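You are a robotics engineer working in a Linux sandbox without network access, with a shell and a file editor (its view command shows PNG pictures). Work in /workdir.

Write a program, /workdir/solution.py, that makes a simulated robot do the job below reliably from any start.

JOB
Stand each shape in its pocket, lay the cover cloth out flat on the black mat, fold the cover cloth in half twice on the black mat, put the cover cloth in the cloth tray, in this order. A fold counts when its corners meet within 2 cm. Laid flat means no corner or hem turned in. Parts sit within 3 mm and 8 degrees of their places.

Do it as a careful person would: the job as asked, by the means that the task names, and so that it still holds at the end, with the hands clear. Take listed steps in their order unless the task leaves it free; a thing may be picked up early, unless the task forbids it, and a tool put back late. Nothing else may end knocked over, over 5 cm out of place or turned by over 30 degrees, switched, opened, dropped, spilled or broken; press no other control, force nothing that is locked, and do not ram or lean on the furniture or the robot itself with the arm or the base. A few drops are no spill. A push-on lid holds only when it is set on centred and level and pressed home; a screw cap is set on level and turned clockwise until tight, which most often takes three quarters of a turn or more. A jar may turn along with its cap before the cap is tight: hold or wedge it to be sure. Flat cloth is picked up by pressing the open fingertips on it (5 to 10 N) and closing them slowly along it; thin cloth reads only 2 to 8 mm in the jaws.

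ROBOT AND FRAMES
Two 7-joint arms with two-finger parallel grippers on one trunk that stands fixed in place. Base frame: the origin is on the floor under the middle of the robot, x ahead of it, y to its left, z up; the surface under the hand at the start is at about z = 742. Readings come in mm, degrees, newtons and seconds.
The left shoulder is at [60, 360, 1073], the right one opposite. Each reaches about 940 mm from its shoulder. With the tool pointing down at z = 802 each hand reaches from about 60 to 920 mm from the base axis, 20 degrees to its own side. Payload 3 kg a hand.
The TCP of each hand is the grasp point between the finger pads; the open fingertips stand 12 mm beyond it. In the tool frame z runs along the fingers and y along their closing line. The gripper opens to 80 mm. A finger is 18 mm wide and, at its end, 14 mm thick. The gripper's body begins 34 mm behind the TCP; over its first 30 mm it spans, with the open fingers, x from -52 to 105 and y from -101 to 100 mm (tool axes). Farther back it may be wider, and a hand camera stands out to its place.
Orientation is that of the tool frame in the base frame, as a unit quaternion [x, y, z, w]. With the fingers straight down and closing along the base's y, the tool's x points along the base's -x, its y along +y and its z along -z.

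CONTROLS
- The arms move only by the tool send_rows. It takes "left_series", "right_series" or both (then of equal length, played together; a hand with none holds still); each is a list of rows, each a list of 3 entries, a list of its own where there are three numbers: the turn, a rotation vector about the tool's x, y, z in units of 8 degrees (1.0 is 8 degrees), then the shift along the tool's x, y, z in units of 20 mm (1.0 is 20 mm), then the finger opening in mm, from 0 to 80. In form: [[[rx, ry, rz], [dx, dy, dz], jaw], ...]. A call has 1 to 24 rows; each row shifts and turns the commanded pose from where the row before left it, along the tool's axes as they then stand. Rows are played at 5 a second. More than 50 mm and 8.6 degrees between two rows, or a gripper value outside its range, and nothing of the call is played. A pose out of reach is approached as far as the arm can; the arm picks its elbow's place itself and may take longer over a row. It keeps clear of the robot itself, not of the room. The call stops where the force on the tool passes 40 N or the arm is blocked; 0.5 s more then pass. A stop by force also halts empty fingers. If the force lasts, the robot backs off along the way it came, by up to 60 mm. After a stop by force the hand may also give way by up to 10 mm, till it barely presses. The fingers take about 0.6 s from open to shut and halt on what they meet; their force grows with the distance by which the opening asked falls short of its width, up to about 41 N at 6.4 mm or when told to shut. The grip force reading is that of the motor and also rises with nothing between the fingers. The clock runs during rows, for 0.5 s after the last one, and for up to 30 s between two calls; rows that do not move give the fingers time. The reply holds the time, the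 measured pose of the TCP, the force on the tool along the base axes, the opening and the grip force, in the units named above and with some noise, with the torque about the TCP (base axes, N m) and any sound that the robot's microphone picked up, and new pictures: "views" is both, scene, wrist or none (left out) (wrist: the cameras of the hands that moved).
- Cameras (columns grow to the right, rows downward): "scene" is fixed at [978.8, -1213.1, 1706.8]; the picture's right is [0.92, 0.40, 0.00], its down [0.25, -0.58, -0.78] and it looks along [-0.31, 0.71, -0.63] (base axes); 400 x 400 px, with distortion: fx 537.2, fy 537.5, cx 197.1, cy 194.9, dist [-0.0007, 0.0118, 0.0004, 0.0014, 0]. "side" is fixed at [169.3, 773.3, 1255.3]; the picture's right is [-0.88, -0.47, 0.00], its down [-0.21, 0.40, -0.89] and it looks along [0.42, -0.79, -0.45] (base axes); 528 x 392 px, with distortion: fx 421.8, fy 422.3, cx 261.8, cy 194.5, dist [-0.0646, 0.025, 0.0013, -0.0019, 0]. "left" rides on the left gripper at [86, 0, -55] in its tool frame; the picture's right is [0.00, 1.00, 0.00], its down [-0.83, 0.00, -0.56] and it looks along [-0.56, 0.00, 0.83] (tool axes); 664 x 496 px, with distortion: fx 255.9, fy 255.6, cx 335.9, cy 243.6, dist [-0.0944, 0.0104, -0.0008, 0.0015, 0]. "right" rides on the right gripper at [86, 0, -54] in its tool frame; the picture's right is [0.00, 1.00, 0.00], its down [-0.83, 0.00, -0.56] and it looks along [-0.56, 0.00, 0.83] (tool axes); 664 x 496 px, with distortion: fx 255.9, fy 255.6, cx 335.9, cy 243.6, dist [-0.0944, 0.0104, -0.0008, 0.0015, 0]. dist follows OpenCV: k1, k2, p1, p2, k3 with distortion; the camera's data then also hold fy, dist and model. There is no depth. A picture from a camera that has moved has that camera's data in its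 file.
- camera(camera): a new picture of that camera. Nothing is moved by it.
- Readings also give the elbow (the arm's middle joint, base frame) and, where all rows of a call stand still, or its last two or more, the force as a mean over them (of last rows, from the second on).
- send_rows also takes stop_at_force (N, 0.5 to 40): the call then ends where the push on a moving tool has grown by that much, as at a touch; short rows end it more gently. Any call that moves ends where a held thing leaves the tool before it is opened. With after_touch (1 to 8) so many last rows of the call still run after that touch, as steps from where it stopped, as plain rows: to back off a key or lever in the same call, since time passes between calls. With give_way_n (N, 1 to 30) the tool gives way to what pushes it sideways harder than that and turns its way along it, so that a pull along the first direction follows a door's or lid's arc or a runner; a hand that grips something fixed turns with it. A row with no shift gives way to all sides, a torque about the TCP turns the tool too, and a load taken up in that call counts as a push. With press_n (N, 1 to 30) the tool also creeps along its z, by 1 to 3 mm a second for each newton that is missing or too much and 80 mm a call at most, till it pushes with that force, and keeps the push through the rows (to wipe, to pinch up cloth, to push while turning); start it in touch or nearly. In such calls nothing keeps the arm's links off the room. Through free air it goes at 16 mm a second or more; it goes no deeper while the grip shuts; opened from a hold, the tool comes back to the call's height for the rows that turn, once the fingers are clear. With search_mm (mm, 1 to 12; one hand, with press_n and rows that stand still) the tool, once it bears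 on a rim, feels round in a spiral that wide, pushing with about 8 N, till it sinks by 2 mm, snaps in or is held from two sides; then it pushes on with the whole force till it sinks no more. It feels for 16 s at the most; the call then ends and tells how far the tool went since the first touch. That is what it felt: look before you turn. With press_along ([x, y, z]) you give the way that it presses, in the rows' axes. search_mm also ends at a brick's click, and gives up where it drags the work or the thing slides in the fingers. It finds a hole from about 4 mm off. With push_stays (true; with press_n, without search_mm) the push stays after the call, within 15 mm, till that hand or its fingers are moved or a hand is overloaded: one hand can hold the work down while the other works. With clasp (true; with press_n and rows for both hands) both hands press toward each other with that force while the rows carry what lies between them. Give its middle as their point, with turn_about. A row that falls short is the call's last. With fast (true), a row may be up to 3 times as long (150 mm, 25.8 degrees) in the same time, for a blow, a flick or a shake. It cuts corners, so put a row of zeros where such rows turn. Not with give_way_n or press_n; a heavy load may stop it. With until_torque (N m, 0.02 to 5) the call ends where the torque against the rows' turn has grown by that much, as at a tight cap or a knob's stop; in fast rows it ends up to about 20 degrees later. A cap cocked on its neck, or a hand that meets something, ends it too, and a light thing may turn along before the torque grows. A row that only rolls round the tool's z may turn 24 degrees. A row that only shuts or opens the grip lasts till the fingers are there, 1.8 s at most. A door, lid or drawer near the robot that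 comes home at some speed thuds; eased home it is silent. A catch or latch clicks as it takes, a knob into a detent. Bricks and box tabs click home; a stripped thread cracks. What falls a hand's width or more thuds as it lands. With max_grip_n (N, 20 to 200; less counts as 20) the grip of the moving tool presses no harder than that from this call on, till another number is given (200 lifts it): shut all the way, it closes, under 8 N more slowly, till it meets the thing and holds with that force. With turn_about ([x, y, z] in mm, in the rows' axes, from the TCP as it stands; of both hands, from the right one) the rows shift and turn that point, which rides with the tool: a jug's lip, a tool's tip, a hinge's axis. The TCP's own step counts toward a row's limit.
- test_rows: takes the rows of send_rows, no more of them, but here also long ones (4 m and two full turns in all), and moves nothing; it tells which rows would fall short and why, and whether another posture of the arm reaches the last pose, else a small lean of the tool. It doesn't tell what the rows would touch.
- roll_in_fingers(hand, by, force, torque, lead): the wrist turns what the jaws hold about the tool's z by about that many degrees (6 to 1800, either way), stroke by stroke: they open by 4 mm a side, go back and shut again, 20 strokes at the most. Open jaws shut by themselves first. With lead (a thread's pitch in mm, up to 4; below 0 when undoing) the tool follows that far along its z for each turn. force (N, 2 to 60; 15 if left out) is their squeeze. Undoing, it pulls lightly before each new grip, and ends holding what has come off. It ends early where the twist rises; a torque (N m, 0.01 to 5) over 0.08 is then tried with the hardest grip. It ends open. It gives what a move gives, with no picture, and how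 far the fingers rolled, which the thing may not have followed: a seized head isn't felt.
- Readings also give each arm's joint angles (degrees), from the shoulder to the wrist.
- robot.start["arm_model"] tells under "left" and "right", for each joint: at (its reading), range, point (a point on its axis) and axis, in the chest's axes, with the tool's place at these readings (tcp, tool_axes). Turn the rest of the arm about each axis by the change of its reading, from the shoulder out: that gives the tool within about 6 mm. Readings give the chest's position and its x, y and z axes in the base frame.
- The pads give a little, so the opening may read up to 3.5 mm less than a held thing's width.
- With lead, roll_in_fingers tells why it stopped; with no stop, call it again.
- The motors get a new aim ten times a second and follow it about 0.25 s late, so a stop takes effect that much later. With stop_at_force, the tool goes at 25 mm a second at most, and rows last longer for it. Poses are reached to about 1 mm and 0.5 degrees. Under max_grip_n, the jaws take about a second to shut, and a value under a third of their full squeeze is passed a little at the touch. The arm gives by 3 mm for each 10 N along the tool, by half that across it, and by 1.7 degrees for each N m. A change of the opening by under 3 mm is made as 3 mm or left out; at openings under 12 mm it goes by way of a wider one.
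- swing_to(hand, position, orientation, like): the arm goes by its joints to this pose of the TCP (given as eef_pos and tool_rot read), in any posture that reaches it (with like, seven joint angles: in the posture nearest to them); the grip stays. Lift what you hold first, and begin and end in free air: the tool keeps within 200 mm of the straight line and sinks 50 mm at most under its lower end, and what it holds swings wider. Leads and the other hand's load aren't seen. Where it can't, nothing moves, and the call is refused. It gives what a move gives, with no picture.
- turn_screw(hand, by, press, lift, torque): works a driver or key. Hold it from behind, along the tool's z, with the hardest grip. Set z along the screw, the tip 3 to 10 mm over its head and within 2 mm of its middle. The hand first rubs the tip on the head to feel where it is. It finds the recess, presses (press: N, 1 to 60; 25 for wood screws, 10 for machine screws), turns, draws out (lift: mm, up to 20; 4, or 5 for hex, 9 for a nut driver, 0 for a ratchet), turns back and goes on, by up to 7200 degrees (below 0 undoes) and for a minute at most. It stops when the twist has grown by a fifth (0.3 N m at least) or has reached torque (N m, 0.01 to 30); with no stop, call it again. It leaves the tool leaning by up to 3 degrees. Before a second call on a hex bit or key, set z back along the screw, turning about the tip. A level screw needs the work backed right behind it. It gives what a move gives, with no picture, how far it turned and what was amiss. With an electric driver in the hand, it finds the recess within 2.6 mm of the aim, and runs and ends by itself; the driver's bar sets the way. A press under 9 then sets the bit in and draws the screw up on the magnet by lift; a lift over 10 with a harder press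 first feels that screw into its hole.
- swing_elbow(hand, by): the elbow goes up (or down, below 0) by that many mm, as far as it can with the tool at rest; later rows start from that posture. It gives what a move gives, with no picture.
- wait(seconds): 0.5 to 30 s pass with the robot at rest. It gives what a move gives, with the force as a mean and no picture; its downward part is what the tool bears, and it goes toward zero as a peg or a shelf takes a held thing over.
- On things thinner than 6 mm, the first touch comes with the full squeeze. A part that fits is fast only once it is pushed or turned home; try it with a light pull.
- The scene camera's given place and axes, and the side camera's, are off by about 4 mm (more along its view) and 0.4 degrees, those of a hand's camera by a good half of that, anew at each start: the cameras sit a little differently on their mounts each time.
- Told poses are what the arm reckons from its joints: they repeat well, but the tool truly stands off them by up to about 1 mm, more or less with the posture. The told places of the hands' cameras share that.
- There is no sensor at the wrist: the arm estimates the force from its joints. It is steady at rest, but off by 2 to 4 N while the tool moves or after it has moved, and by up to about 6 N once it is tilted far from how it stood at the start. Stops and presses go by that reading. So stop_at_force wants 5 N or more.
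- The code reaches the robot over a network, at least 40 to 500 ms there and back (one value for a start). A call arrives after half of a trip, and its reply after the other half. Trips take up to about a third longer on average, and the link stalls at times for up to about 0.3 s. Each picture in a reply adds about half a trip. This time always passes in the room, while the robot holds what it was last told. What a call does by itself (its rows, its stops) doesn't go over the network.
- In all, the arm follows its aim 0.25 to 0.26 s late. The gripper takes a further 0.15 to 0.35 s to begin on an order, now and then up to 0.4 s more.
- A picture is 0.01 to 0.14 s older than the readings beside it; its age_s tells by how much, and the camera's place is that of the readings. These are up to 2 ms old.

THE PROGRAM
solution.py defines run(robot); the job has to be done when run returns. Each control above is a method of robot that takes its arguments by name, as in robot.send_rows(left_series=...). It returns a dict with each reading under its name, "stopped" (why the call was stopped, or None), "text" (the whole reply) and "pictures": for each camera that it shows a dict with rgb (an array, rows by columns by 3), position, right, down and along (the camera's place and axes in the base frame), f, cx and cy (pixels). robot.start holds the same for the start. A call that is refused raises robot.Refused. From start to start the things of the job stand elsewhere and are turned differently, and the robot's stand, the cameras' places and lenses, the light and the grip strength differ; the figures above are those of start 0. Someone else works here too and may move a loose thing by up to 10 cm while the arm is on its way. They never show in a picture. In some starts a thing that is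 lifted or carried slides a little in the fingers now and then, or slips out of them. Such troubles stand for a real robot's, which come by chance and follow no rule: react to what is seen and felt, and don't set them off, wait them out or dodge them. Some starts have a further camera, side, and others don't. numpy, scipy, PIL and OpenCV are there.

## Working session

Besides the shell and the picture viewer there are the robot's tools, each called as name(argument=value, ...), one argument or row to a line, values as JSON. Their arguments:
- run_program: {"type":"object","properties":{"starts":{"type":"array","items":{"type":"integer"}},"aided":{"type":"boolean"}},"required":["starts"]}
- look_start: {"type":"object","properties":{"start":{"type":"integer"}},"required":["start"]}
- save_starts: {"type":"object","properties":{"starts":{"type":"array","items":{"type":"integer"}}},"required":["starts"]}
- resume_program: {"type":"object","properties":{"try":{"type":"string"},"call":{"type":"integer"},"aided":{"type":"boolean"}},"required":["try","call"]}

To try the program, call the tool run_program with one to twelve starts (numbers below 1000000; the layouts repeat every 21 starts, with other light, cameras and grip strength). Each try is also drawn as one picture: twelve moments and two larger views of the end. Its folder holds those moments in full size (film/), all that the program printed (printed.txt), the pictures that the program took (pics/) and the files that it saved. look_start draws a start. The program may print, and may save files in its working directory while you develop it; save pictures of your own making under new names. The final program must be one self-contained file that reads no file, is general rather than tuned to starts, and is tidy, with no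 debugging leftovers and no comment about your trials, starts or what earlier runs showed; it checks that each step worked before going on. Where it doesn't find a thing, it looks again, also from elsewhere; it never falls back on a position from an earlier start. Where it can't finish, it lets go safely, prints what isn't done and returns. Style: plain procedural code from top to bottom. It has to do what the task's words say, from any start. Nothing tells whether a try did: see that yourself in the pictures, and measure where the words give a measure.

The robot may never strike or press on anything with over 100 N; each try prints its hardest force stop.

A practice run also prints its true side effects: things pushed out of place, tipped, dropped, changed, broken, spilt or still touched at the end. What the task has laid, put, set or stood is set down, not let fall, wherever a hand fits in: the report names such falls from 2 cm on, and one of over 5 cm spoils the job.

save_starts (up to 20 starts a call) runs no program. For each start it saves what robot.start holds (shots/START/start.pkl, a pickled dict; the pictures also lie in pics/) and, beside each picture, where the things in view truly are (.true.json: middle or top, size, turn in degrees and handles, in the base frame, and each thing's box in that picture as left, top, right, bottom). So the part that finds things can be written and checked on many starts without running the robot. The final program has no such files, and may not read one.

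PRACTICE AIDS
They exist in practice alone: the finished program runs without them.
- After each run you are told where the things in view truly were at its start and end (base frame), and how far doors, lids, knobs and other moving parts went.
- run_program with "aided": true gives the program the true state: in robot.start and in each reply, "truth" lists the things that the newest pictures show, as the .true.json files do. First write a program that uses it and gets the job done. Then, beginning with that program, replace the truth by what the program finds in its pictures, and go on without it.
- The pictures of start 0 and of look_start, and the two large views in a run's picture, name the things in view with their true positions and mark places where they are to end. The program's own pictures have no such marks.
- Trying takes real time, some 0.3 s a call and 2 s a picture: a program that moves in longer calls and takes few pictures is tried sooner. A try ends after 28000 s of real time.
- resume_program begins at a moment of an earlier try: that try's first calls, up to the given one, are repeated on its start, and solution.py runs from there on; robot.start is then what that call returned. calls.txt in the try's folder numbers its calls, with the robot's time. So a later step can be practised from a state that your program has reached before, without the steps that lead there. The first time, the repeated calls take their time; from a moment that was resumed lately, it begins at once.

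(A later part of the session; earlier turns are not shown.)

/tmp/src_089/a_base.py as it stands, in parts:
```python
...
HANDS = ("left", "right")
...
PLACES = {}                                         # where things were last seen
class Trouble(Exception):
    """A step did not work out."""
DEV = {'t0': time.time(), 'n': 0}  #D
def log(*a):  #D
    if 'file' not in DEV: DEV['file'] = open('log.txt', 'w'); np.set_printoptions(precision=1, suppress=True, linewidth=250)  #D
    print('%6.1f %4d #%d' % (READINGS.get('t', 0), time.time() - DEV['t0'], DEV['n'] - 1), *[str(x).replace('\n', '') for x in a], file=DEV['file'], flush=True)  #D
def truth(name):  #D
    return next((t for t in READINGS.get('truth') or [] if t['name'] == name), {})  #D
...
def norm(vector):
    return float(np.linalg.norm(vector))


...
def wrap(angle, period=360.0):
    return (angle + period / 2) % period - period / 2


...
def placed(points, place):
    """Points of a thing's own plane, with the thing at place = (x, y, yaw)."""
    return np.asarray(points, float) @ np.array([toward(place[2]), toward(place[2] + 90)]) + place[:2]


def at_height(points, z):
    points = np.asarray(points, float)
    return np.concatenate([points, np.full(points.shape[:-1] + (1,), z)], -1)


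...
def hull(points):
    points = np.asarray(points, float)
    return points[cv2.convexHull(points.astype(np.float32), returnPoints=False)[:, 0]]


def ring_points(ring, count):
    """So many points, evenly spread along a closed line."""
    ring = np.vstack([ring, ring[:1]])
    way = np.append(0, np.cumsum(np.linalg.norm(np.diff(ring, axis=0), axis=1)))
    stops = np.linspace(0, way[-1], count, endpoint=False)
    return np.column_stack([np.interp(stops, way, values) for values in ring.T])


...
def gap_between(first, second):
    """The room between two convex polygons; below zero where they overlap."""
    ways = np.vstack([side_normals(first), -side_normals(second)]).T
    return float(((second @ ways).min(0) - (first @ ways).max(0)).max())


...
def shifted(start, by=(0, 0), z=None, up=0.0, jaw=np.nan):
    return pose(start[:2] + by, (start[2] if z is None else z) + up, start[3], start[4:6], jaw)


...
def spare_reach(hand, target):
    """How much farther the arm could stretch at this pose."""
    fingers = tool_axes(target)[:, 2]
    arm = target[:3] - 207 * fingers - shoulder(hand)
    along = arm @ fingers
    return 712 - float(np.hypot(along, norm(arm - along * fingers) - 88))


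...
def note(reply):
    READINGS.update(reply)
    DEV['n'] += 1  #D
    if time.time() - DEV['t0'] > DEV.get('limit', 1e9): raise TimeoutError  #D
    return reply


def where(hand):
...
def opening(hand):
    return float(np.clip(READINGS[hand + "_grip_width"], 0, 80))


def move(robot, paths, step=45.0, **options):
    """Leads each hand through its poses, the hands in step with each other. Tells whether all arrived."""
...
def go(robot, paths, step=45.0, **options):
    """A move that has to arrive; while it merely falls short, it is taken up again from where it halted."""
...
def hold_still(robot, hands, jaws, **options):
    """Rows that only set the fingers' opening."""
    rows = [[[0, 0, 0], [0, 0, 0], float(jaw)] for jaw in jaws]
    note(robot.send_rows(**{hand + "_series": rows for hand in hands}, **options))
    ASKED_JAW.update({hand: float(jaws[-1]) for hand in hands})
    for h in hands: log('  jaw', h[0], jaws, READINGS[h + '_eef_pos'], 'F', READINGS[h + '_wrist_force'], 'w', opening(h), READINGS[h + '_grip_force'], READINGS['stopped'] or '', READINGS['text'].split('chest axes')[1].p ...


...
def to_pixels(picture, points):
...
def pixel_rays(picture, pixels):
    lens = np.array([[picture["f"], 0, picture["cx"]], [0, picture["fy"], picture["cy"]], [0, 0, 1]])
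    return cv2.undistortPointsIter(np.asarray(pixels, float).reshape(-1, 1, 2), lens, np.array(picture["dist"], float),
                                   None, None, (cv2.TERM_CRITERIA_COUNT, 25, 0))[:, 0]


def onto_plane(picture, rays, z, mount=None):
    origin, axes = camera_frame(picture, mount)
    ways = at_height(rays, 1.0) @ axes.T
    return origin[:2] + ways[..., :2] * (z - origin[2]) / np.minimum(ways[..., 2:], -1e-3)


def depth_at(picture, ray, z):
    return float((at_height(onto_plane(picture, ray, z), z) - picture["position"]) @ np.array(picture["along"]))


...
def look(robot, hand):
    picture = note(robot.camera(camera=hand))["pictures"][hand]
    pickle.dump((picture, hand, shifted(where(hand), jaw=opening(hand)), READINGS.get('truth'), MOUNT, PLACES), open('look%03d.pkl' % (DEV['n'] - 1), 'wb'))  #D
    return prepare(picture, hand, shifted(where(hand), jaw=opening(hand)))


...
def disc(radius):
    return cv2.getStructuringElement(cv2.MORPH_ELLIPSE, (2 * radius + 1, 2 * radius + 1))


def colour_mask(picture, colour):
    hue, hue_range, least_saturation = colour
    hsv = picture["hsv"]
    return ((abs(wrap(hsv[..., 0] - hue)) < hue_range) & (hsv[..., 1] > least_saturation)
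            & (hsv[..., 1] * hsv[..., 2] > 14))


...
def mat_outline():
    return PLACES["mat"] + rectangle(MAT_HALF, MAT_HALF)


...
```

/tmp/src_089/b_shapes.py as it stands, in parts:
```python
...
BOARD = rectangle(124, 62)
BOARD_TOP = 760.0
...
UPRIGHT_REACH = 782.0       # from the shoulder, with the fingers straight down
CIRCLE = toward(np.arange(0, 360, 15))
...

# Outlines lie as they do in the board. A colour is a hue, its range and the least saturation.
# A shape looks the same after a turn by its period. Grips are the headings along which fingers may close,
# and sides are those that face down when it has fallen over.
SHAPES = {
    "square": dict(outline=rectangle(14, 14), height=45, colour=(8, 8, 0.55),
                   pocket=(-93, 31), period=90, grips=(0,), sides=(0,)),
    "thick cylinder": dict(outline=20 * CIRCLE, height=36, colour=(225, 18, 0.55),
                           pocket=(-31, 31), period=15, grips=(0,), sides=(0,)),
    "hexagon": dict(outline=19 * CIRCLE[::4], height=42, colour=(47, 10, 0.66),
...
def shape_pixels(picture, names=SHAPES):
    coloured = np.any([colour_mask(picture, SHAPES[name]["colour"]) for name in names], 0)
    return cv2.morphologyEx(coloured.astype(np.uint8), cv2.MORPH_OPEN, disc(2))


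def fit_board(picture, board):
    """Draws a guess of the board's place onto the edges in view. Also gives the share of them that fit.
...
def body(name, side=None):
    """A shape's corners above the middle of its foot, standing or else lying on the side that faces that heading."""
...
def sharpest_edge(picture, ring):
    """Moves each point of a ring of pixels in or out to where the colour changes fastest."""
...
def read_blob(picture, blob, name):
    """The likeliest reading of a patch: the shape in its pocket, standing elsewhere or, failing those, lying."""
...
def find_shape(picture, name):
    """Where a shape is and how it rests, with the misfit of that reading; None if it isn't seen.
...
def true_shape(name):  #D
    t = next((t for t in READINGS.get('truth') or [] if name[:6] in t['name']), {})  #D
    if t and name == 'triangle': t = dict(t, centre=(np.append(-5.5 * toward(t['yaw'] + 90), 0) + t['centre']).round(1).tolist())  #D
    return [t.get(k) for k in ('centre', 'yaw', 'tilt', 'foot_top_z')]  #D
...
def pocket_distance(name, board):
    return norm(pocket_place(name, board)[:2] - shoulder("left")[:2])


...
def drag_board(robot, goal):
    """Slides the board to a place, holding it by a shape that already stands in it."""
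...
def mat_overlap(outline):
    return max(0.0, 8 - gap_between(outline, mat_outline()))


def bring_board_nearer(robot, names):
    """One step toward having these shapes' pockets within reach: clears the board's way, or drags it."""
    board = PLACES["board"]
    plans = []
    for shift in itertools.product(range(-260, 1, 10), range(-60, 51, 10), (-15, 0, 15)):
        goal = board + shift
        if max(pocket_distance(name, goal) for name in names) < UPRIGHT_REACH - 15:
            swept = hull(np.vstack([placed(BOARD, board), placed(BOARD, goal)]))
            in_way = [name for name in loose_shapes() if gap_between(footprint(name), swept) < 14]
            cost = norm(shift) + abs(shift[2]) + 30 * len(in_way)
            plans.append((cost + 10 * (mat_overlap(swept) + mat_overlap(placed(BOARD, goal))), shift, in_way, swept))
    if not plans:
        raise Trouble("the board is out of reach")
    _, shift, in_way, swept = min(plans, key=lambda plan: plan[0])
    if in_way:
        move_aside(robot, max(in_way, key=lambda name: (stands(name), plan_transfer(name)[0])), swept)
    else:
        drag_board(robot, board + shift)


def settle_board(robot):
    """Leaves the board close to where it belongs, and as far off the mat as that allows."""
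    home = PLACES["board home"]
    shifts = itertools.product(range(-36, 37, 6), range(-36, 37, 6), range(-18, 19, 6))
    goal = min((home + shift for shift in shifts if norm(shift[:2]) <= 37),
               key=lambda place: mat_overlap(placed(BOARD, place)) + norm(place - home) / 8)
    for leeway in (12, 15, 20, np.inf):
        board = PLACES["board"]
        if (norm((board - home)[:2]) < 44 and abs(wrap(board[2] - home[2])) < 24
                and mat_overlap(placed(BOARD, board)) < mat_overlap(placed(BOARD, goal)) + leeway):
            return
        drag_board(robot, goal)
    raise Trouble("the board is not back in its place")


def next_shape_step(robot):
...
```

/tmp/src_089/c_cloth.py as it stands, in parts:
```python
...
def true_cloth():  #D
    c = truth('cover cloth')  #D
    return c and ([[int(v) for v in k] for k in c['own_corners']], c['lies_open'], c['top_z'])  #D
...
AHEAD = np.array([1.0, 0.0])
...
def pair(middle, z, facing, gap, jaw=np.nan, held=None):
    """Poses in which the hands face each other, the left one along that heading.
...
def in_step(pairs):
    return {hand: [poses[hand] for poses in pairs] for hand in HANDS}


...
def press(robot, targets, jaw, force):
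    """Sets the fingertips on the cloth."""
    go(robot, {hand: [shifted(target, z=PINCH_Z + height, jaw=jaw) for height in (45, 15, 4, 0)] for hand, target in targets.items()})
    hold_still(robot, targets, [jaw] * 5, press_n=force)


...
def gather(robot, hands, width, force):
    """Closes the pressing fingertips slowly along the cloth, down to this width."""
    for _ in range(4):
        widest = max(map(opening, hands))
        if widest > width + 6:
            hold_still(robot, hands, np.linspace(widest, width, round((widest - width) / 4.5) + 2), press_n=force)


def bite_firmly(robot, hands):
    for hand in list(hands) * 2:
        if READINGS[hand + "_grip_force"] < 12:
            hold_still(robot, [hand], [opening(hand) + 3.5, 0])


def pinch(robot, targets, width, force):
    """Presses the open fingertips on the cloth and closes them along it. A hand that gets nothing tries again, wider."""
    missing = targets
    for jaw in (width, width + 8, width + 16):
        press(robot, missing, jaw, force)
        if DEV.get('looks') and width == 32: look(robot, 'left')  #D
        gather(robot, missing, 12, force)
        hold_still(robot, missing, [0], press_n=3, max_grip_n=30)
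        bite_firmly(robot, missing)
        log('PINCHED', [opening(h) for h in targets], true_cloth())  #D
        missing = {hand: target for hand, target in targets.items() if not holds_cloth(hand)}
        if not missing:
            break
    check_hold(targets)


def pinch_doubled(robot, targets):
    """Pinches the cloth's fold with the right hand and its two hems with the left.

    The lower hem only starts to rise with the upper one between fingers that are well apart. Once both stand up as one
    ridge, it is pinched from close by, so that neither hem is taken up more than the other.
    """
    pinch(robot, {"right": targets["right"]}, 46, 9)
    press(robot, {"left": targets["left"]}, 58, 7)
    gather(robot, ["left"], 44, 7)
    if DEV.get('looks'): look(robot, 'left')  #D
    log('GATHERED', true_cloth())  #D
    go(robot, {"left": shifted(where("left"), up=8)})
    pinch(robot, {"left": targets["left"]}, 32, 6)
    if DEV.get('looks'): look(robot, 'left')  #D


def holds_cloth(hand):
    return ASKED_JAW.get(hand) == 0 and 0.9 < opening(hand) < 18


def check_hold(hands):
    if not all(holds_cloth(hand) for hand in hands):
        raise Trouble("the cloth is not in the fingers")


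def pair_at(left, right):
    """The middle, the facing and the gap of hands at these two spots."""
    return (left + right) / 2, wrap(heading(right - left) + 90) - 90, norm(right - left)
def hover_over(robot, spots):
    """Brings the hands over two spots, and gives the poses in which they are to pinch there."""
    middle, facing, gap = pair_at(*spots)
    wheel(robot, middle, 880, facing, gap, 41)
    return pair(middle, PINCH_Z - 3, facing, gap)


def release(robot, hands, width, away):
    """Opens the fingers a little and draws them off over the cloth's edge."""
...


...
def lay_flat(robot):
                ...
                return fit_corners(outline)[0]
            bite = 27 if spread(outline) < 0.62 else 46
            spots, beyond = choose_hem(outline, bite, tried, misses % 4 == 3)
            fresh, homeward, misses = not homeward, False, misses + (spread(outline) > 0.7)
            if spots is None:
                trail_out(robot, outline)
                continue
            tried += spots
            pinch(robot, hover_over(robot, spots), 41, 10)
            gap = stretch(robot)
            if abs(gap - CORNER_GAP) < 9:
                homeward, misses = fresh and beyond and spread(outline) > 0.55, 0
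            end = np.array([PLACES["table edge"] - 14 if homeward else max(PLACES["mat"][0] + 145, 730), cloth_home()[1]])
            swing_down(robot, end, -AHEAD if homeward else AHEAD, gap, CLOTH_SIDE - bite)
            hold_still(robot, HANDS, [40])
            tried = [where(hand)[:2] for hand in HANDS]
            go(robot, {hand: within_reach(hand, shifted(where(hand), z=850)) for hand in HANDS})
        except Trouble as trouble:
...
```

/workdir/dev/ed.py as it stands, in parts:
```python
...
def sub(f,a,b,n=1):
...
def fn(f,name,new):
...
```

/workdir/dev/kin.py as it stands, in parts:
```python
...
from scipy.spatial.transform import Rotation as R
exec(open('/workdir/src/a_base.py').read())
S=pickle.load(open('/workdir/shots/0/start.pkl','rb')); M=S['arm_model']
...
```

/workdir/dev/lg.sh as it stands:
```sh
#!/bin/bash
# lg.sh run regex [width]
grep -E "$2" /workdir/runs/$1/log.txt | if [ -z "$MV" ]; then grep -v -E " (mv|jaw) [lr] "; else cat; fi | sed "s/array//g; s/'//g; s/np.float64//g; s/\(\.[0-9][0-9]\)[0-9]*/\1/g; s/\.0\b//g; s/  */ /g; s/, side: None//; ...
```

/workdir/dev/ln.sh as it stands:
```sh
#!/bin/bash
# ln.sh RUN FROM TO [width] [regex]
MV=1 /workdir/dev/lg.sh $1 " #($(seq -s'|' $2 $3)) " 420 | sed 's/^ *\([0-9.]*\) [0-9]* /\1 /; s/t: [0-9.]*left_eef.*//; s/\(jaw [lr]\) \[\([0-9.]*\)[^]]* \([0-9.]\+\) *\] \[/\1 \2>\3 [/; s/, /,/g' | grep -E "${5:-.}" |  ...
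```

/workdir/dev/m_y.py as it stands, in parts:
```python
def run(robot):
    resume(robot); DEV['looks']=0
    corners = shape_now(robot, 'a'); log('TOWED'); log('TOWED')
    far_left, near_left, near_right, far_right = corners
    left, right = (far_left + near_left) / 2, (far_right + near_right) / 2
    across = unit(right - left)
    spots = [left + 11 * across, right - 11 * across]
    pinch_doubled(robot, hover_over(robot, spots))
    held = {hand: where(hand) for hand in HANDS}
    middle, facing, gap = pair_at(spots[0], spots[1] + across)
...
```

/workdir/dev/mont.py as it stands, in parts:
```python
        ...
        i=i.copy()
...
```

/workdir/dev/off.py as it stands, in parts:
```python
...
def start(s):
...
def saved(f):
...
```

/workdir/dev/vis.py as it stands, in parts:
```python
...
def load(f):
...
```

View /workdir/out/m1.png

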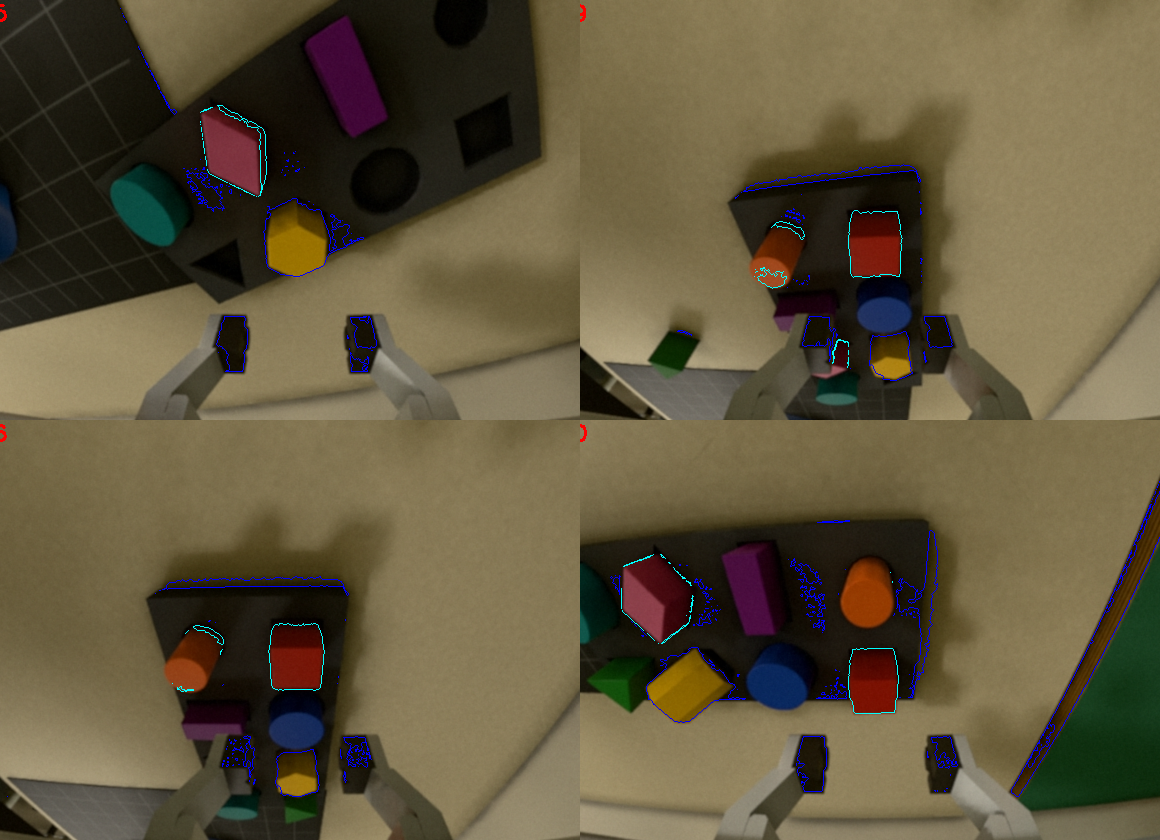

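```bash
cd /workdir; cat > dev/cs2.py <<'EOF'
import sys; R=sys.argv[1:]; sys.argv=sys.argv[:1]
exec(open('/workdir/dev/off.py').read())
def true_mask(p,name):
    t=true_shape(name)
    if not t[0] or t[2]>3: return None
    c=body(name)+[0,0,t[3][0]]; c=np.column_stack([placed(c[:,:2],np.array([*t[0][:2],t[1]])),c[:,2]])
    if 744<t[3][0]<750: c[:,2]=np.maximum(c[:,2],760)
    m=np.zeros(p['grey'].shape,np.uint8); cv2.fillConvexPoly(m,hull(to_pixels(p,c)).astype(np.int32),1); return m
def looks(r,k=8):
    fs=sorted(glob.glob('/workdir/runs/%s/look*.pkl'%r)); out=[]
    for f in fs:
        pic,h,tool,tr,m,pl=pickle.load(open(f,'rb'))
        if h=='left' and 'board' in pl and 'tray' not in pl and tr: out.append(f)
    return out[::max(len(out)//k,1)][:k]
if __name__=='__main__':
  for r in R:
    D={n:[] for n in SHAPES}; B=[]; W=[]; T=[]
    for f in looks(r):
        p=saved(f); ms={n:true_mask(p,n) for n in SHAPES}; ms={n:m for n,m in ms.items() if m is not None}
        cnt=sum(cv2.dilate(m,disc(3)) for m in ms.values())
        for n,m in ms.items(): D[n].append(p['hsv'][(cv2.erode(m,disc(4))>0)&(cnt==1)&(p['free']>0)])
        b=np.zeros_like(cnt); cv2.fillConvexPoly(b,to_pixels(p,at_height(placed(ring_points(BOARD*0.9,30),PLACES['board']),760)).astype(np.int32),1)
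        B.append(p['hsv'][(b>0)&(cnt==0)&(p['free']>0)])
        rgb=np.asarray(p['rgb'],float); W.append(rgb[456:486,200:464].mean((0,1))); T.append(np.median(p['hsv'][(p['grey']>np.percentile(p['grey'],70))&(p['free']>0)],0))
    if not B: continue
    B=np.vstack(B); T=np.median(T,0)
    print(r,'white',np.mean(W,0).astype(int),'board h%d s%.2f/%.2f v%d'%(np.median(B[:,0]),np.median(B[:,1]),np.percentile(B[:,1],90),np.median(B[:,2])),'table h%d s%.2f v%d'%tuple(T),
      ' '.join('%s h%d..%d s%.2f..%.2f v%d;'%(n[:4],*np.percentile(wrap(np.vstack(D[n])[:,0]),(3,97)),*np.percentile(np.vstack(D[n])[:,1],(3,97)),np.percentile(np.vstack(D[n])[:,2],3)) for n in ('diamond','square','thin cylinder','hexagon') if D[n] and len(np.vstack(D[n]))))
EOF
ls runs | awk -F_ '{last[$2]=$0} END{for(k in last) print last[k]}' | tr '\n' ' '; python3 dev/cs2.py 089_start46 089_start45 085_start43 085_start44 075_start16 075_start6 073_start13 073_start7 077_start17 077_start18 057_start0
```

```text
085_start43 075_start16 057_start0 085_start44 077_start17 032_start26 031_start1 089_start45 077_start18 055_start2 089_start46 045_start3 004_start4 054_start5 075_start6 073_start7 044_start10 039_start8 088_start9 044_start12 074_start13 032_start31 089_start46 white [124 114  95] board h44 s0.42/0.80 v22 table h52 s0.18 v135 diam h-40..-1 s0.47..0.94 v40; squa h5..9 s0.86..1.00 v48; thin h17..26 s0.72..1.00 v56; hexa h43..49 s0.92..1.00 v42;
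089_start45 white [148 140 130] board h236 s0.15/0.40 v28 table h44 s0.16 v159 diam h-37..-7 s0.28..0.85 v61; squa h0..8 s0.61..1.00 v46; thin h18..24 s0.84..1.00 v58; hexa h45..47 s0.85..1.00 v85;
085_start43 white [135 128 109] board h96 s0.11/0.55 v29 table h44 s0.13 v164 diam h-28..-12 s0.47..0.83 v68; squa h3..12 s0.93..1.00 v64; thin h18..25 s0.74..1.00 v99; hexa h43..48 s0.66..1.00 v64;
085_start44 white [121 110  97] board h176 s0.12/0.49 v21 table h45 s0.17 v143 diam h-24..-15 s0.49..0.92 v44; squa h1..14 s0.83..1.00 v39; thin h21..25 s0.87..1.00 v89; hexa h44..47 s0.93..1.00 v76;
075_start16 white [109 105  95] board h75 s0.12/0.51 v17 table h48 s0.19 v125 diam h-27..-2 s0.56..0.93 v42; squa h4..9 s0.96..1.00 v48; thin h21..24 s0.96..1.00 v68; hexa h42..48 s0.96..1.00 v43;
075_start6 white [85 78 57] board h51 s0.41/0.76 v16 table h44 s0.05 v115 diam h-30..-6 s0.57..0.93 v41; squa h7..13 s0.87..1.00 v62; thin h21..25 s0.95..1.00 v59; hexa h41..49 s0.93..1.00 v41;
073_start13 white [104 101  86] board h149 s0.24/0.61 v13 table h38 s0.15 v123 diam h-27..-13 s0.52..0.96 v33; squa h2..8 s0.93..1.00 v47; thin h18..24 s0.78..1.00 v66; hexa h40..47 s0.95..1.00 v54;
073_start7 white [118 113 102] board h204 s0.19/0.53 v17 table h46 s0.18 v133 diam h-23..-15 s0.54..0.92 v49; squa h2..8 s0.95..1.00 v65; thin h21..23 s0.94..1.00 v70; hexa h43..47 s0.82..1.00 v62;
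077_start17 white [173 164 148] board h137 s0.07/0.44 v40 table h46 s0.19 v189 diam h-24..-16 s0.47..0.80 v73; squa h6..17 s0.89..0.99 v76; thin h22..25 s0.91..1.00 v91; hexa h42..47 s0.92..1.00 v84;
077_start18 white [116 110  97] board h72 s0.26/0.67 v17 table h46 s0.21 v130 diam h-31..0 s0.50..0.95 v40; squa h4..10 s0.94..1.00 v46; thin h21..24 s0.94..1.00 v59; hexa h42..47 s0.93..1.00 v70;
057_start0 white [116 111  99] board h140 s0.15/0.57 v16 table h43 s0.13 v145 diam h-27..-16 s0.47..0.92 v49; squa h1..9 s0.94..1.00 v39; thin h17..24 s0.91..1.00 v49; hexa h45..47 s0.96..1.00 v76;
```

```bash
cd /workdir; cat > dev/reg.py <<'EOF'
# reg.py MAXLOOK RUN... : readings against truth
import sys; N=int(sys.argv[1]); R=sys.argv[2:]; sys.argv=sys.argv[:1]
exec(open('/workdir/dev/off.py').read())
for r in R:
  tot=bad=0; E={n:[] for n in SHAPES}; S=[]
  for n in sorted(int(f.split('look')[1][:-4]) for f in glob.glob('/workdir/runs/%s/look*.pkl'%r)):
    if n>N: break
    p=saved('/workdir/runs/%s/look%03d.pkl'%(r,n))
    if p['hand']!='left' or 'board' not in PLACES or p['tool'][2]>990 or 'tray' in PLACES: continue
    t=truth('shape board')
    if t:
        tb=np.array([*t['centre'][:2],t['yaw']]); b,share=fit_board(p,tb+[1,1,0.5])
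        if norm(b[:2]-p['tool'][:2])<130: S.append((share,norm((b-tb)[:2])))
        PLACES['board']=b if share>0.45 else tb
    for name in SHAPES:
        t=true_shape(name)
        if not t[0] or t[3][0]>790 or t[2]>4: continue
        if norm(np.array(t[0][:2])-p['tool'][:2])>(25 if p['tool'][2]<900 else 150): continue
        s=find_shape(p,name); tot+=1
        if not s or s['seated']!=(744<t[3][0]<750) or s['side'] is not None or norm(s['place'][:2]-t[0][:2])>4:
            bad+=1; print(' ',n,int(p['tool'][2]),name,s and (round(s['misfit'],2),s['foot'],s['side'],s['seated'],s['place'][:2]-t[0][:2]))
        else: E[name].append((s['misfit'],norm(s['place'][:2]-t[0][:2])))
  print(r,tot,'bad',bad,'share min %.2f err max %.1f'%(min(s for s,e in S),max(e for s,e in S)),' '.join('%s %.2f/%.2f/%.1f'%(n[:4],np.mean(v,0)[0],*np.max(v,0)) for n,v in E.items() if v))
EOF
python3 dev/reg.py 400 089_start46 | tail -25 > /tmp/o1 &
mkdir -p /tmp/keep; sleep 3
cat > /tmp/e.py <<'EOF'
import sys; sys.path.insert(0,'dev')
from ed import *
sub('src/a_base.py','''    hue, hue_range, least_saturation = colour
    hsv = picture["hsv"]
    return ((abs(wrap(hsv[..., 0] - hue)) < hue_range) & (hsv[..., 1] > least_saturation)
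            & (hsv[..., 1] * hsv[..., 2] > 14))''','''    """A colour is a hue, its range and the least saturation. Deep shade may look yellow, so yellow must show more clearly."""
    hue, hue_range, least_saturation = colour
    hues, saturations, values = np.moveaxis(picture["hsv"], -1, 0)
    least_chroma = np.maximum(least_saturation * values, 14 + 0.58 * values * (abs(hue - 50) < 15))
    return (abs(wrap(hues - hue)) < hue_range) & (saturations * values > least_chroma)''')
sub('src/b_shapes.py','''# Outlines lie as they do in the board. A colour is a hue, its range and the least saturation.
# A shape looks the same after a turn by its period. Grips are the headings along which fingers may close,
# and sides are those that face down when it has fallen over.''','''# Outlines lie as they do in the board. A shape looks the same after a turn by its period. Grips are the headings along
# which fingers may close, and sides are those that face down when it has fallen over.''')
EOF
python3 /tmp/e.py; python3 dev/reg.py 400 089_start46 | tail -25; wait; echo BEFORE; cat /tmp/o1
```

```text
  169 850 square (0.86, 760.0, None, False, array([-66.,  -8.]))
  247 850 square (1.03, 740.0, None, False, array([-70.6, -15.6]))
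  256 850 square (1.0, 740.0, None, False, array([-70.8, -14.3]))
  288 849 square (0.99, 760.0, None, False, array([-60.4,  -5.7]))
  297 850 square (1.04, 760.0, None, False, array([-64.6,  -2. ]))
  340 851 square (0.95, 760.0, None, False, array([-64.8,  -2.4]))
  341 851 square (0.98, 740.0, None, False, array([-69. , -13.7]))
089_start46 214 bad 7 share min 0.57 err max 1.7 squa 0.47/1.10/1.7 thic 0.94/1.56/1.6 hexa 0.99/1.47/2.4 tria 0.61/1.28/1.4 thin 0.47/0.74/1.2 slab 0.93/2.07/2.0 diam 0.74/1.75/2.2 oval 1.11/1.73/2.1
BEFORE
  105 849 hexagon (2.19, 760.0, None, False, array([-38.3, -58.4]))
  169 850 square (0.86, 760.0, None, False, array([-66.,  -8.]))
  210 970 hexagon (1.63, 792.0, 90, False, array([-17.2,  -6.2]))
  247 850 square (1.03, 740.0, None, False, array([-70.6, -15.6]))
  256 850 square (1.0, 740.0, None, False, array([-70.8, -14.3]))
  258 969 hexagon (1.54, 792.0, 90, False, array([-18.4,  -5.5]))
  268 971 hexagon (1.36, 760.0, 90, False, array([ 1. , -7.4]))
  276 969 hexagon (1.76, 740.0, 90, False, array([-51. , 140.5]))
  286 969 hexagon (1.77, 760.0, None, False, array([-61.8,  -1.2]))
  288 849 square (0.99, 760.0, None, False, array([-60.4,  -5.7]))
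  297 850 square (1.04, 760.0, None, False, array([-64.6,  -2. ]))
  299 970 hexagon (1.46, 792.0, 90, False, array([-18.6,  -4.4]))
  309 969 hexagon (1.59, 740.0, 90, False, array([-52.5, -25.1]))
  320 970 hexagon (1.76, 760.0, 90, False, array([-58.1, -16.8]))
  340 851 square (0.95, 760.0, None, False, array([-64.8,  -2.4]))
  341 851 square (0.98, 740.0, None, False, array([-69. , -13.7]))
  343 969 hexagon (1.51, 792.0, 90, False, array([-19.4,  -4.5]))
  354 969 hexagon (1.44, 782.0, 90, False, array([-9.6,  9.1]))
  369 970 hexagon (1.15, 792.0, None, False, array([-76.5, 106.2]))
  385 970 hexagon (1.1, 760.0, 90, False, array([-66.8, 129.5]))
089_start46 214 bad 20 share min 0.49 err max 1.4 squa 0.48/1.11/1.9 thic 0.94/1.56/1.5 hexa 1.28/2.33/2.9 tria 0.57/1.05/1.4 thin 0.53/0.74/1.3 slab 0.94/2.07/1.9 diam 0.87/1.75/2.7 oval 1.11/1.71/2.1
```

```bash
cd /workdir; cat > /tmp/e.py <<'EOF'
import sys; sys.path.insert(0,'dev')
from ed import *
fn('src/b_shapes.py','blobs','''
def blobs(picture, name):
    """Patches of a shape's colour: the area of each, the rays to points round it, and whether nothing hides its edge there."""
    mask = cv2.morphologyEx(colour_mask(picture, SHAPES[name]["colour"]).astype(np.uint8), cv2.MORPH_OPEN, disc(1))
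    hidden = cv2.dilate(shape_pixels(picture, SHAPES.keys() - {name}), disc(4)) | (picture["free"] == 0)
    _, labels, stats, _ = cv2.connectedComponentsWithStats(mask)
    found = []
    for label in 1 + np.flatnonzero(stats[1:, cv2.CC_STAT_AREA] > 140):
        patch = np.argwhere(labels == label)[:, ::-1]
        pixels = ring_points(hull(patch), 48)
        columns, rows = np.round(pixels).astype(int).T
        rays = pixel_rays(picture, sharpest_edge(picture, pixels))
        found.append(dict(middle=rays.mean(0), area=len(patch) / picture["f"] ** 2, rays=rays, sure=hidden[rows, columns] == 0))
    return found
''')
fn('src/b_shapes.py','find_shape','''
def find_shape(picture, name):
    """Where a shape is and how it rests, with the misfit of that reading; None if it isn't seen.

    On the board or against it a shape may lean, so a poorer fit will do there. A small patch counts as a poor fit.
    """
    readings = []
    for blob in blobs(picture, name):
        x, y = onto_plane(picture, blob["middle"], BOARD_TOP)
        depth = depth_at(picture, blob["middle"], BOARD_TOP)
        if 20 < np.ptp(blob["rays"] @ CIRCLE.T, axis=0).max() * depth < 110 and 200 < x < 1100 and -350 < y < 680:
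            reading = read_blob(picture, blob, name)
            reading["misfit"] += max(2 - blob["area"] * depth ** 2 / 350, 0)
            at_board = gap_between(placed(BOARD, PLACES["board"]), reading["place"][:2] + 25 * CIRCLE) < 0
            if reading["misfit"] < (4.0 if at_board else 2.5):
                readings.append(reading)
    return min(readings, key=lambda reading: reading["misfit"], default=None)
''')
EOF
python3 /tmp/e.py; (python3 dev/reg.py 400 089_start45 085_start43 085_start44 073_start13 073_start7 | tail -25 > /tmp/o1) & python3 dev/reg.py 400 089_start46 075_start16 075_start6 | tail -25; wait; cat /tmp/o1
```

```text
089_start46 214 bad 0 share min 0.57 err max 1.7 squa 0.56/1.19/1.8 thic 0.95/1.55/1.6 hexa 0.99/1.41/2.3 tria 0.61/1.22/1.4 thin 0.47/0.79/1.4 slab 0.92/2.07/2.0 diam 0.75/1.76/2.2 oval 1.12/1.74/2.2
075_start16 68 bad 0 share min 0.72 err max 1.6 squa 0.62/1.14/0.9 thic 0.44/0.58/1.3 hexa 0.63/1.26/1.1 tria 0.76/1.33/1.6 thin 0.31/0.34/1.2 slab 0.48/0.66/2.3 diam 0.44/0.89/1.3 oval 0.59/0.83/1.0
075_start6 34 bad 0 share min 0.63 err max 1.8 squa 0.24/0.30/1.3 thic 0.37/0.44/1.1 hexa 0.96/1.36/0.7 tria 0.95/1.49/1.1 thin 0.22/0.23/0.8 slab 0.47/0.89/1.2 diam 0.37/0.58/1.2 oval 0.77/1.16/1.4
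089_start45 40 bad 0 share min 0.70 err max 2.0 squa 0.24/0.28/1.4 thic 0.52/0.58/1.9 hexa 0.49/0.67/2.0 tria 0.54/0.87/1.7 thin 0.38/0.57/1.5 slab 0.43/1.20/1.9 diam 0.34/0.48/2.0 oval 0.57/0.88/1.8
085_start43 40 bad 0 share min 0.70 err max 1.3 squa 0.30/0.49/0.9 thic 0.43/0.53/1.9 hexa 0.53/0.82/1.1 tria 0.45/0.71/1.2 thin 0.30/0.42/1.6 slab 0.32/0.37/1.6 diam 0.25/0.47/1.5 oval 0.45/0.70/1.8
085_start44 30 bad 0 share min 0.67 err max 1.6 squa 0.49/0.60/1.2 thic 0.56/0.71/1.2 hexa 0.45/0.63/1.0 tria 0.39/0.51/1.0 thin 0.36/0.46/1.1 slab 0.49/0.71/0.9 diam 0.30/0.39/0.8 oval 0.38/0.41/0.6
073_start13 33 bad 0 share min 0.69 err max 1.7 squa 0.37/0.54/1.4 thic 0.52/0.78/2.0 hexa 0.61/1.05/1.3 tria 0.61/1.11/1.8 thin 0.34/0.55/1.6 slab 0.55/0.89/1.1 diam 0.35/0.45/1.6 oval 0.53/0.79/1.0
073_start7 32 bad 0 share min 0.72 err max 0.6 squa 0.41/0.70/0.9 thic 0.55/0.82/0.9 hexa 0.54/0.79/0.6 tria 0.54/0.71/1.1 thin 0.39/0.55/1.0 slab 0.54/0.87/1.4 diam 0.34/0.59/1.2 oval 0.58/0.74/1.1
```

```bash
cd /workdir; dev/ln.sh 089_start46 160 169 200 "mv|jaw|stop|BOARD" | head -12; dev/ln.sh 089_start46 218 255 200 "mv l .*,0\]|stop|DRAG|dragged" | head -20; cat > /tmp/t.py <<'EOF'
import json,glob,numpy as np,sys
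sys.argv=sys.argv[:1]
exec(open('/workdir/dev/off.py').read())
for s in range(21):
    start(s); b=truth('shape board'); m=truth('black mat'); PLACES['mat']=np.array(m['top'][:2])
    B=np.array([*b['centre'][:2],b['yaw']]); print(s,'gap %d'%gap_between(placed(BOARD,B),mat_outline()),'far',sum(pocket_distance(n,B)>UPRIGHT_REACH for n in SHAPES),end='; ')
EOF
python3 /tmp/t.py
```

```text
314 #160 BOARD [776.6 223.8 282.7] 0.58 [776,224,751] -77
317.2 #161 mv l [786,321,850,-77,0,0,37] err [-0.1 -0.5 -0.6 0.1 -0.1 0.2] F [-1.3,0.4,-0.2] w 37.2 0 q [-7,48,14,81,-13,53,-67] 
317.2 #162 BOARD [775.7 224. 282.5] 0.59 [776,224,751] -77
319 #163 mv l [786,322,815,-78,0,0,37] err [ 0.4 0.5 -0.2 0. 0. -0.2] F [0.3,1.5,0.1] w 37.2 0.1 q [-7,51,14,81,-14,50,-68] 
321.1 #164 mv l [786,322,781,-78,0,0,37] err [ 0.2 -0.6 0.2 -0.1 0. -0.2] F [-0.3,0.3,1.3] w 37.2 0.1 q [-7,55,13,79,-14,47,-67] 
322.5 #165 jaw l [0] [786,321.3,781.3] F [-0.8,1.2,-0.3] w 27.6 20.8 
325.4 #166 mv l [811,366,781,-92,0,0,0] err [-0.6 -1.7 -0.2 0.5 0.2 -0. ] F [-1.3,-4.1,-0.6] w 27.6 21.1 q [-11,60,15,70,-16,52,-84] 
327 #167 jaw l 35.6>35.6 [811.1,365.6,781] F [-0.9,-0.2,-0.2] w 35.7 0 
328.2 #168 mv l [811,366,850,-92,0,0,36] err [ 0.3 -0.1 0.2 0. -0.1 -0.1] F [0.5,1.2,-1.1] w 35.7 0 q [-12,53,16,72,-15,57,-85] 
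328.2 #169 BOARD dragged [799.6 277.8 281.5] 0.17 [787,270,751] -86

432 #218 DRAG [774.7 285.3 278.4] [775.9 259.4 270.1] 4.45 oval (180,-90,0)
449.6 #224 stopped: stopped in row 4 (left hand): the force on the tool changed by as much as was asked; 
449.6 #224 mv l [745,166,781,0,0,0,0] err [ 8. 15.9 1.7 2.1 -0. 0.6] F [0.2,2.9,1.5] w 26.7 21.2 q [16,52,-2,84,1,45,16] stopped in row 4 (left hand): the force on the tool changed by as much as was a
452.6 #227 BOARD dragged [773. 281.2 277.8] 0.66 [773,281,750] -82
452.6 #228 DRAG [772.9 281.4 277.7] [775.9 259.4 270.1] 9.32 triangle (330,90,0)
464.6 #234 stopped: stopped in row 4 (left hand): the force on the tool changed by as much as was asked; 
464.6 #234 mv l [804,162,782,-30,0,0,0] err [ 4.1 12. 0.7 0.6 0.2 0.2] F [1.3,2.7,2.9] w 32.4 21.2 q [12,64,4,61,-4,56,-14] stopped in row 4 (left hand): the force on the tool changed by as much as wa
467.8 #237 BOARD dragged [782. 275.1 269.9] 0.56 [782,274,750] -90
475.2 #242 mv l [810,177,781,-30,0,0,0] err [-0.5 0.2 0.3 0.5 0.1 -0.1] F [-1.4,1.7,-0.3] w 32.4 21.5 q [11,64,4,61,-4,55,-14] 
477.9 #245 DRAG [781.6 275. 269.9] [775.9 259.4 270.1] 11.04 square (270,90,0)
488.8 #251 mv l [807,352,781,-90,0,0,0] err [2.9 7.6 2.1 0.1 0.6 1. ] F [6.6,11.2,-0.1] w 27.6 20.7 q [-8,59,12,72,-14,51,-83] 
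493.6 #255 BOARD dragged [781.1 274.4 270.1] 0.60 [781,274,750] -90

0 gap -81 far 2; 1 gap 19 far 7; 2 gap 57 far 0; 3 gap 83 far 2; 4 gap -58 far 1; 5 gap 8 far 0; 6 gap 33 far 5; 7 gap 85 far 0; 8 gap 61 far 3; 9 gap 15 far 1; 10 gap 105 far 0; 11 gap 41 far 0; 12 gap 91 far 0; 13 gap 53 far 1; 14 gap -64 far 2; 15 gap 44 far 4; 16 gap 31 far 0; 17 gap 8 far 0; 18 gap 65 far 0; 19 gap 70 far 4; 20 gap -16 far 4; 
```

```bash
cd /workdir; cat > /tmp/e.py <<'EOF'
import sys; sys.path.insert(0,'dev')
from ed import *
sub('src/b_shapes.py','''    """One step toward having these shapes' pockets within reach: clears the board's way, or drags it."""
    board = PLACES["board"]
    plans = []
    for shift in itertools.product(range(-260, 1, 10), range(-60, 51, 10), (-15, 0, 15)):
        goal = board + shift
        if max(pocket_distance(name, goal) for name in names) < UPRIGHT_REACH - 15:
''','''    """One step toward having these shapes' pockets within reach: clears the board's way, or drags it.

    A board that belongs partly on the mat is not taken far to the side, since it would not slide back up onto it.
    """
    board, home = PLACES["board"], PLACES["board home"]
    most_y = home[1] + (25 if mat_overlap(placed(BOARD, home)) else 60)
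    plans = []
    for shift in itertools.product(range(-260, 1, 10), range(-60, 51, 10), (-15, 0, 15)):
        goal = board + shift
        if goal[1] <= max(most_y, board[1]) and max(pocket_distance(name, goal) for name in names) < UPRIGHT_REACH - 15:
''')
fn('src/b_shapes.py','settle_board','''
def settle_board(robot):
    """Leaves the board close to where it belongs, and as far off the mat as that allows."""
    home = PLACES["board home"]
    shifts = itertools.product(range(-36, 37, 6), range(-36, 37, 6), range(-18, 19, 6))
    goal = min((home + shift for shift in shifts if norm(shift[:2]) <= 37),
               key=lambda place: mat_overlap(placed(BOARD, place)) + norm(place - home) / 8)
    for within, slack in ((44, 12), (44, 15), (45, 20), (47, np.inf)):
        board = PLACES["board"]
        if (norm((board - home)[:2]) < within and abs(wrap(board[2] - home[2])) < 24
                and mat_overlap(placed(BOARD, board)) < mat_overlap(placed(BOARD, goal)) + slack):
            return
        drag_board(robot, goal)
    raise Trouble("the board is not back in its place")
''')
EOF
python3 /tmp/e.py; dev/ln.sh 089_start45 246 270 170 "VIEW|PINCHED|HANG|jaw" | head -16;  dev/ln.sh 089_start45 475 489 150 "mv l|jaw l" | head; python3 dev/v4.py "089_start45:z<850 and n>470 and n<495" 4 "170,420,170,500" 1.1; cp out/m1.png out/m2.png;  python3 dev/v4.py "089_start45:n in (242,243,245,246,266,267,269,270)" 4 "0,420,40,620" 0.5
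```

```text
400.8 #246 VIEW ([[752,117,744],[379,108,743],[380,-253,743],[750,-259,743]],0.98,751)
406.2 #249 jaw l 41>41 [571.1,100.6,756.2] F [0.1,1,8] w 40.8 0.1 
406.2 #249 jaw r 41>41 [569.4,-243,755.7] F [-4.1,-2.4,10.2] w 41.2 0.3 
409.8 #250 jaw l 41.2>12. [571.9,100.2,756.1] F [1.4,0.4,10.4] w 10.8 1.4 
409.8 #250 jaw r 41.2>12. [569.8,-242.8,755.7] F [-3.3,3.2,10.2] w 11.2 0.2 
415.4 #251 jaw l [0] [570.8,100.5,756.4] F [0,-0.8,4.1] w 1.2 0.4 
415.4 #251 jaw r [0] [569.6,-242.9,755.8] F [-1,0.2,2.6] w 2.4 5.9 
417.3 #252 jaw l 4.7>0 [570.6,100.7,756.7] F [1,-0.2,0.7] w 0 23.6 
418.8 #253 jaw r 5.9>0 [569.7,-242.9,755.9] F [-2.4,0.2,2.1] w 2 29.3 
418.8 #253 PINCHED [0,2] ([[735,120,744],[381,104,743],[401,-262,743],[735,-257,743]],0.92,759)
422 #255 jaw l 49>49 [571.6,100.2,756.2] F [-0.2,0.7,10.5] w 49.2 0.6 
425.4 #256 jaw l 49.2>12. [571.9,100,756.3] F [1.3,1.6,11] w 11.2 1.2 
431.1 #257 jaw l [0] [571.1,100.7,756.2] F [0.1,-0.1,5.6] w 2.4 5.3 
432.9 #258 jaw l 5.9>0 [570.8,100.9,756.5] F [1.4,-0.5,0.6] w 1.6 29.5 
432.9 #258 PINCHED [1.6,2] ([[716,125,744],[393,110,743],[401,-260,743],[736,-250,743]],0.89,766)
439.7 #260 HANG ([[331,103,787],[305,86,753],[301,-286,774],[314,-267,768]],0.1,955) [1.6,0.6,0.7]
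829.3 #476 mv l [583,44,759,-91,0,-3,58] err [ 1.1 -0.9 0.2 -0. 0.1 -0.4] F [0.6,0,0.8] w 57.6 0 q [26,40,5,112,-1,26,-60] 
830.9 #477 jaw l 58>58 [584.8,42.4,757.2] F [-1.3,0.7,8.2] w 58 0.4 
833 #478 jaw l 58.>44. [584.7,41.9,757.2] F [-0.4,0.8,7.4] w 42.8 0.7 
834 #480 mv l [585,42,765,-91,0,-3,44] err [-0.8 1.1 -3.5 0. 0. 0. ] F [0.7,0.2,1] w 42.8 0.1 q [26,40,5,112,-1,26,-60] 
835.4 #481 mv l [583,44,759,-91,0,-3,32] err [-0.1 -0.8 0.2 -0. 0.1 0.2] F [-0.1,0.9,0.1] w 31.6 0.1 q [26,40,5,112,-2,27,-60] 
837.1 #482 jaw l 32>32 [584,42.8,757.4] F [0.1,0.6,5.5] w 31.6 0.3 
840.3 #484 jaw l 31.6>12. [584.2,42.6,757.4] F [-1.4,1.1,5.7] w 11.2 1 
846 #485 jaw l [0] [583.9,43.2,757.3] F [-1,0.3,3.7] w 2.4 5.3 
847.6 #486 jaw l 5.9>0 [583.6,43.2,757.8] F [-1.1,0.2,-0.2] w 2 30.4 
853.3 #488 mv l [311,44,955,-90,0,-3,0] err [-0.4 -0.3 -3.3 0.3 0.3 -0.1] F [0.5,-0.3,-0.9] w 2 30.2 q [34,-15,19,155,10,37,-46] 
```

View /workdir/out/m2.png

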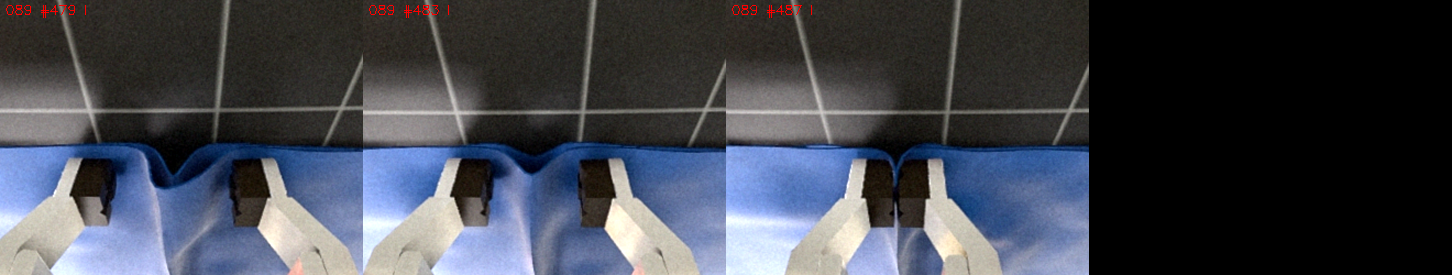

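View /workdir/out/m1.png

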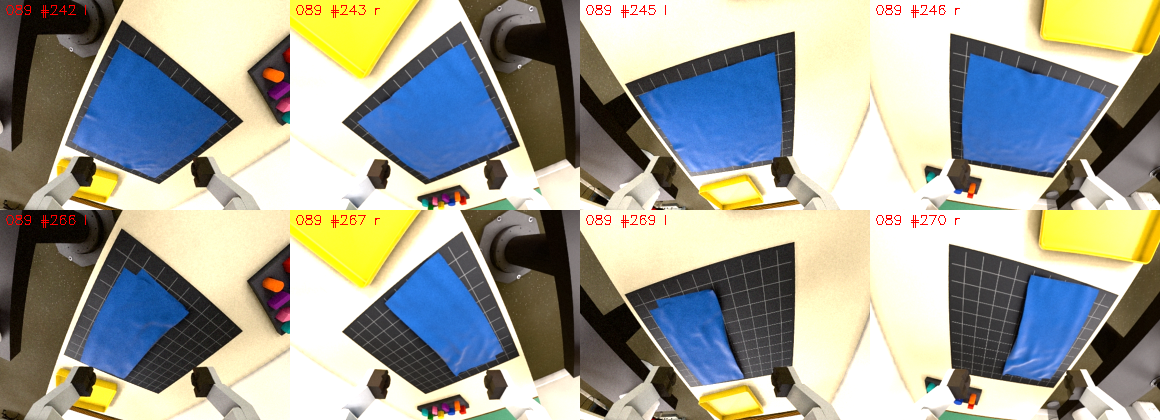

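```bash
cd /workdir; cat > /tmp/e.py <<'EOF'
import sys; sys.path.insert(0,'dev')
from ed import *
fn('src/c_cloth.py','pinch_doubled','''
def pinch_doubled(robot, targets):
    """Pinches the cloth's fold with the right hand and its two hems with the left.

    The hems are only gathered until both stand up as one ridge. The fingers then rise off them to close on it.
    """
    pinch(robot, {"right": targets["right"]}, 46, 9)
    press(robot, {"left": targets["left"]}, 58, 7)
    gather(robot, ["left"], 38, 7)
    if DEV.get('looks'): look(robot, 'left')  #D
    log('GATHERED', true_cloth())  #D
    low = shifted(where("left"), up=1.5)
    go(robot, {"left": shifted(low, up=9)})
    hold_still(robot, ["left"], [28, 20, 16, 16])
    for height in DEV.get('lifts', (0,)):
        go(robot, {"left": low}, step=4)
        hold_still(robot, ["left"], [12, 0])
        bite_firmly(robot, ["left"])
        if DEV.get('looks'): look(robot, 'left')  #D
        log('PINCHED', [opening(h) for h in targets], true_cloth())  #D
        if height:
            go(robot, {"left": shifted(low, up=height)}, step=6)
            hold_still(robot, ["left"], [14])
            if DEV.get('looks'): look(robot, 'left')  #D
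            log('GATHERED', true_cloth())  #D
    check_hold(HANDS)
''')
sub('src/c_cloth.py','''        if DEV.get('looks') and width == 32: look(robot, 'left')  #D
''','')
sub('src/c_cloth.py','''        pinch(robot, hover_over(robot, spots), 41, 10)
    held''','''        pinch(robot, hover_over(robot, spots), 46, 10)
    held''')
s=open('dev/m_y.py').read()
i=s.index("    stops = ")
s=s[:i].replace("DEV['looks']=0","DEV['looks']=1; DEV['lifts']=(20,0)")+'''    stops = [(edge - 35, 955), (edge - 35, 900), (edge - 35, 810), (edge + 10, 785), (edge + 60, 772), (edge+180, 768)]
    path = [pair(np.array([x, y]), z, -90, gap, held=held) for x, z in stops]
    go(robot, in_step([pair(middle, z, facing, gap, held=held) for z in (830, 955)] + path[:1]), step=22)
    note(robot.wait(seconds=1.0))
    log('HANG', true_cloth())
    go(robot, in_step(path[1:]), step=20)
    look(robot,'left'); log('HANG laid', true_cloth())
    move(robot, {h: [path[-1][h] + [dx, 0, 2, 0, -30, 0, 0] for dx in (15, 32)] for h in HANDS}, step=10)
    look(robot,'left'); log('HANG leaned', true_cloth(), [spare_reach(h, where(h)) for h in HANDS])
    release(robot, HANDS, 20, 46 * AHEAD)
    log('HANG off', true_cloth())
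'''
open('dev/m_y.py','w').write(s)
EOF
python3 /tmp/e.py; dev/rs.sh 077_start9 163 dev/m_y.py
```

```text
1828 solution.py
```

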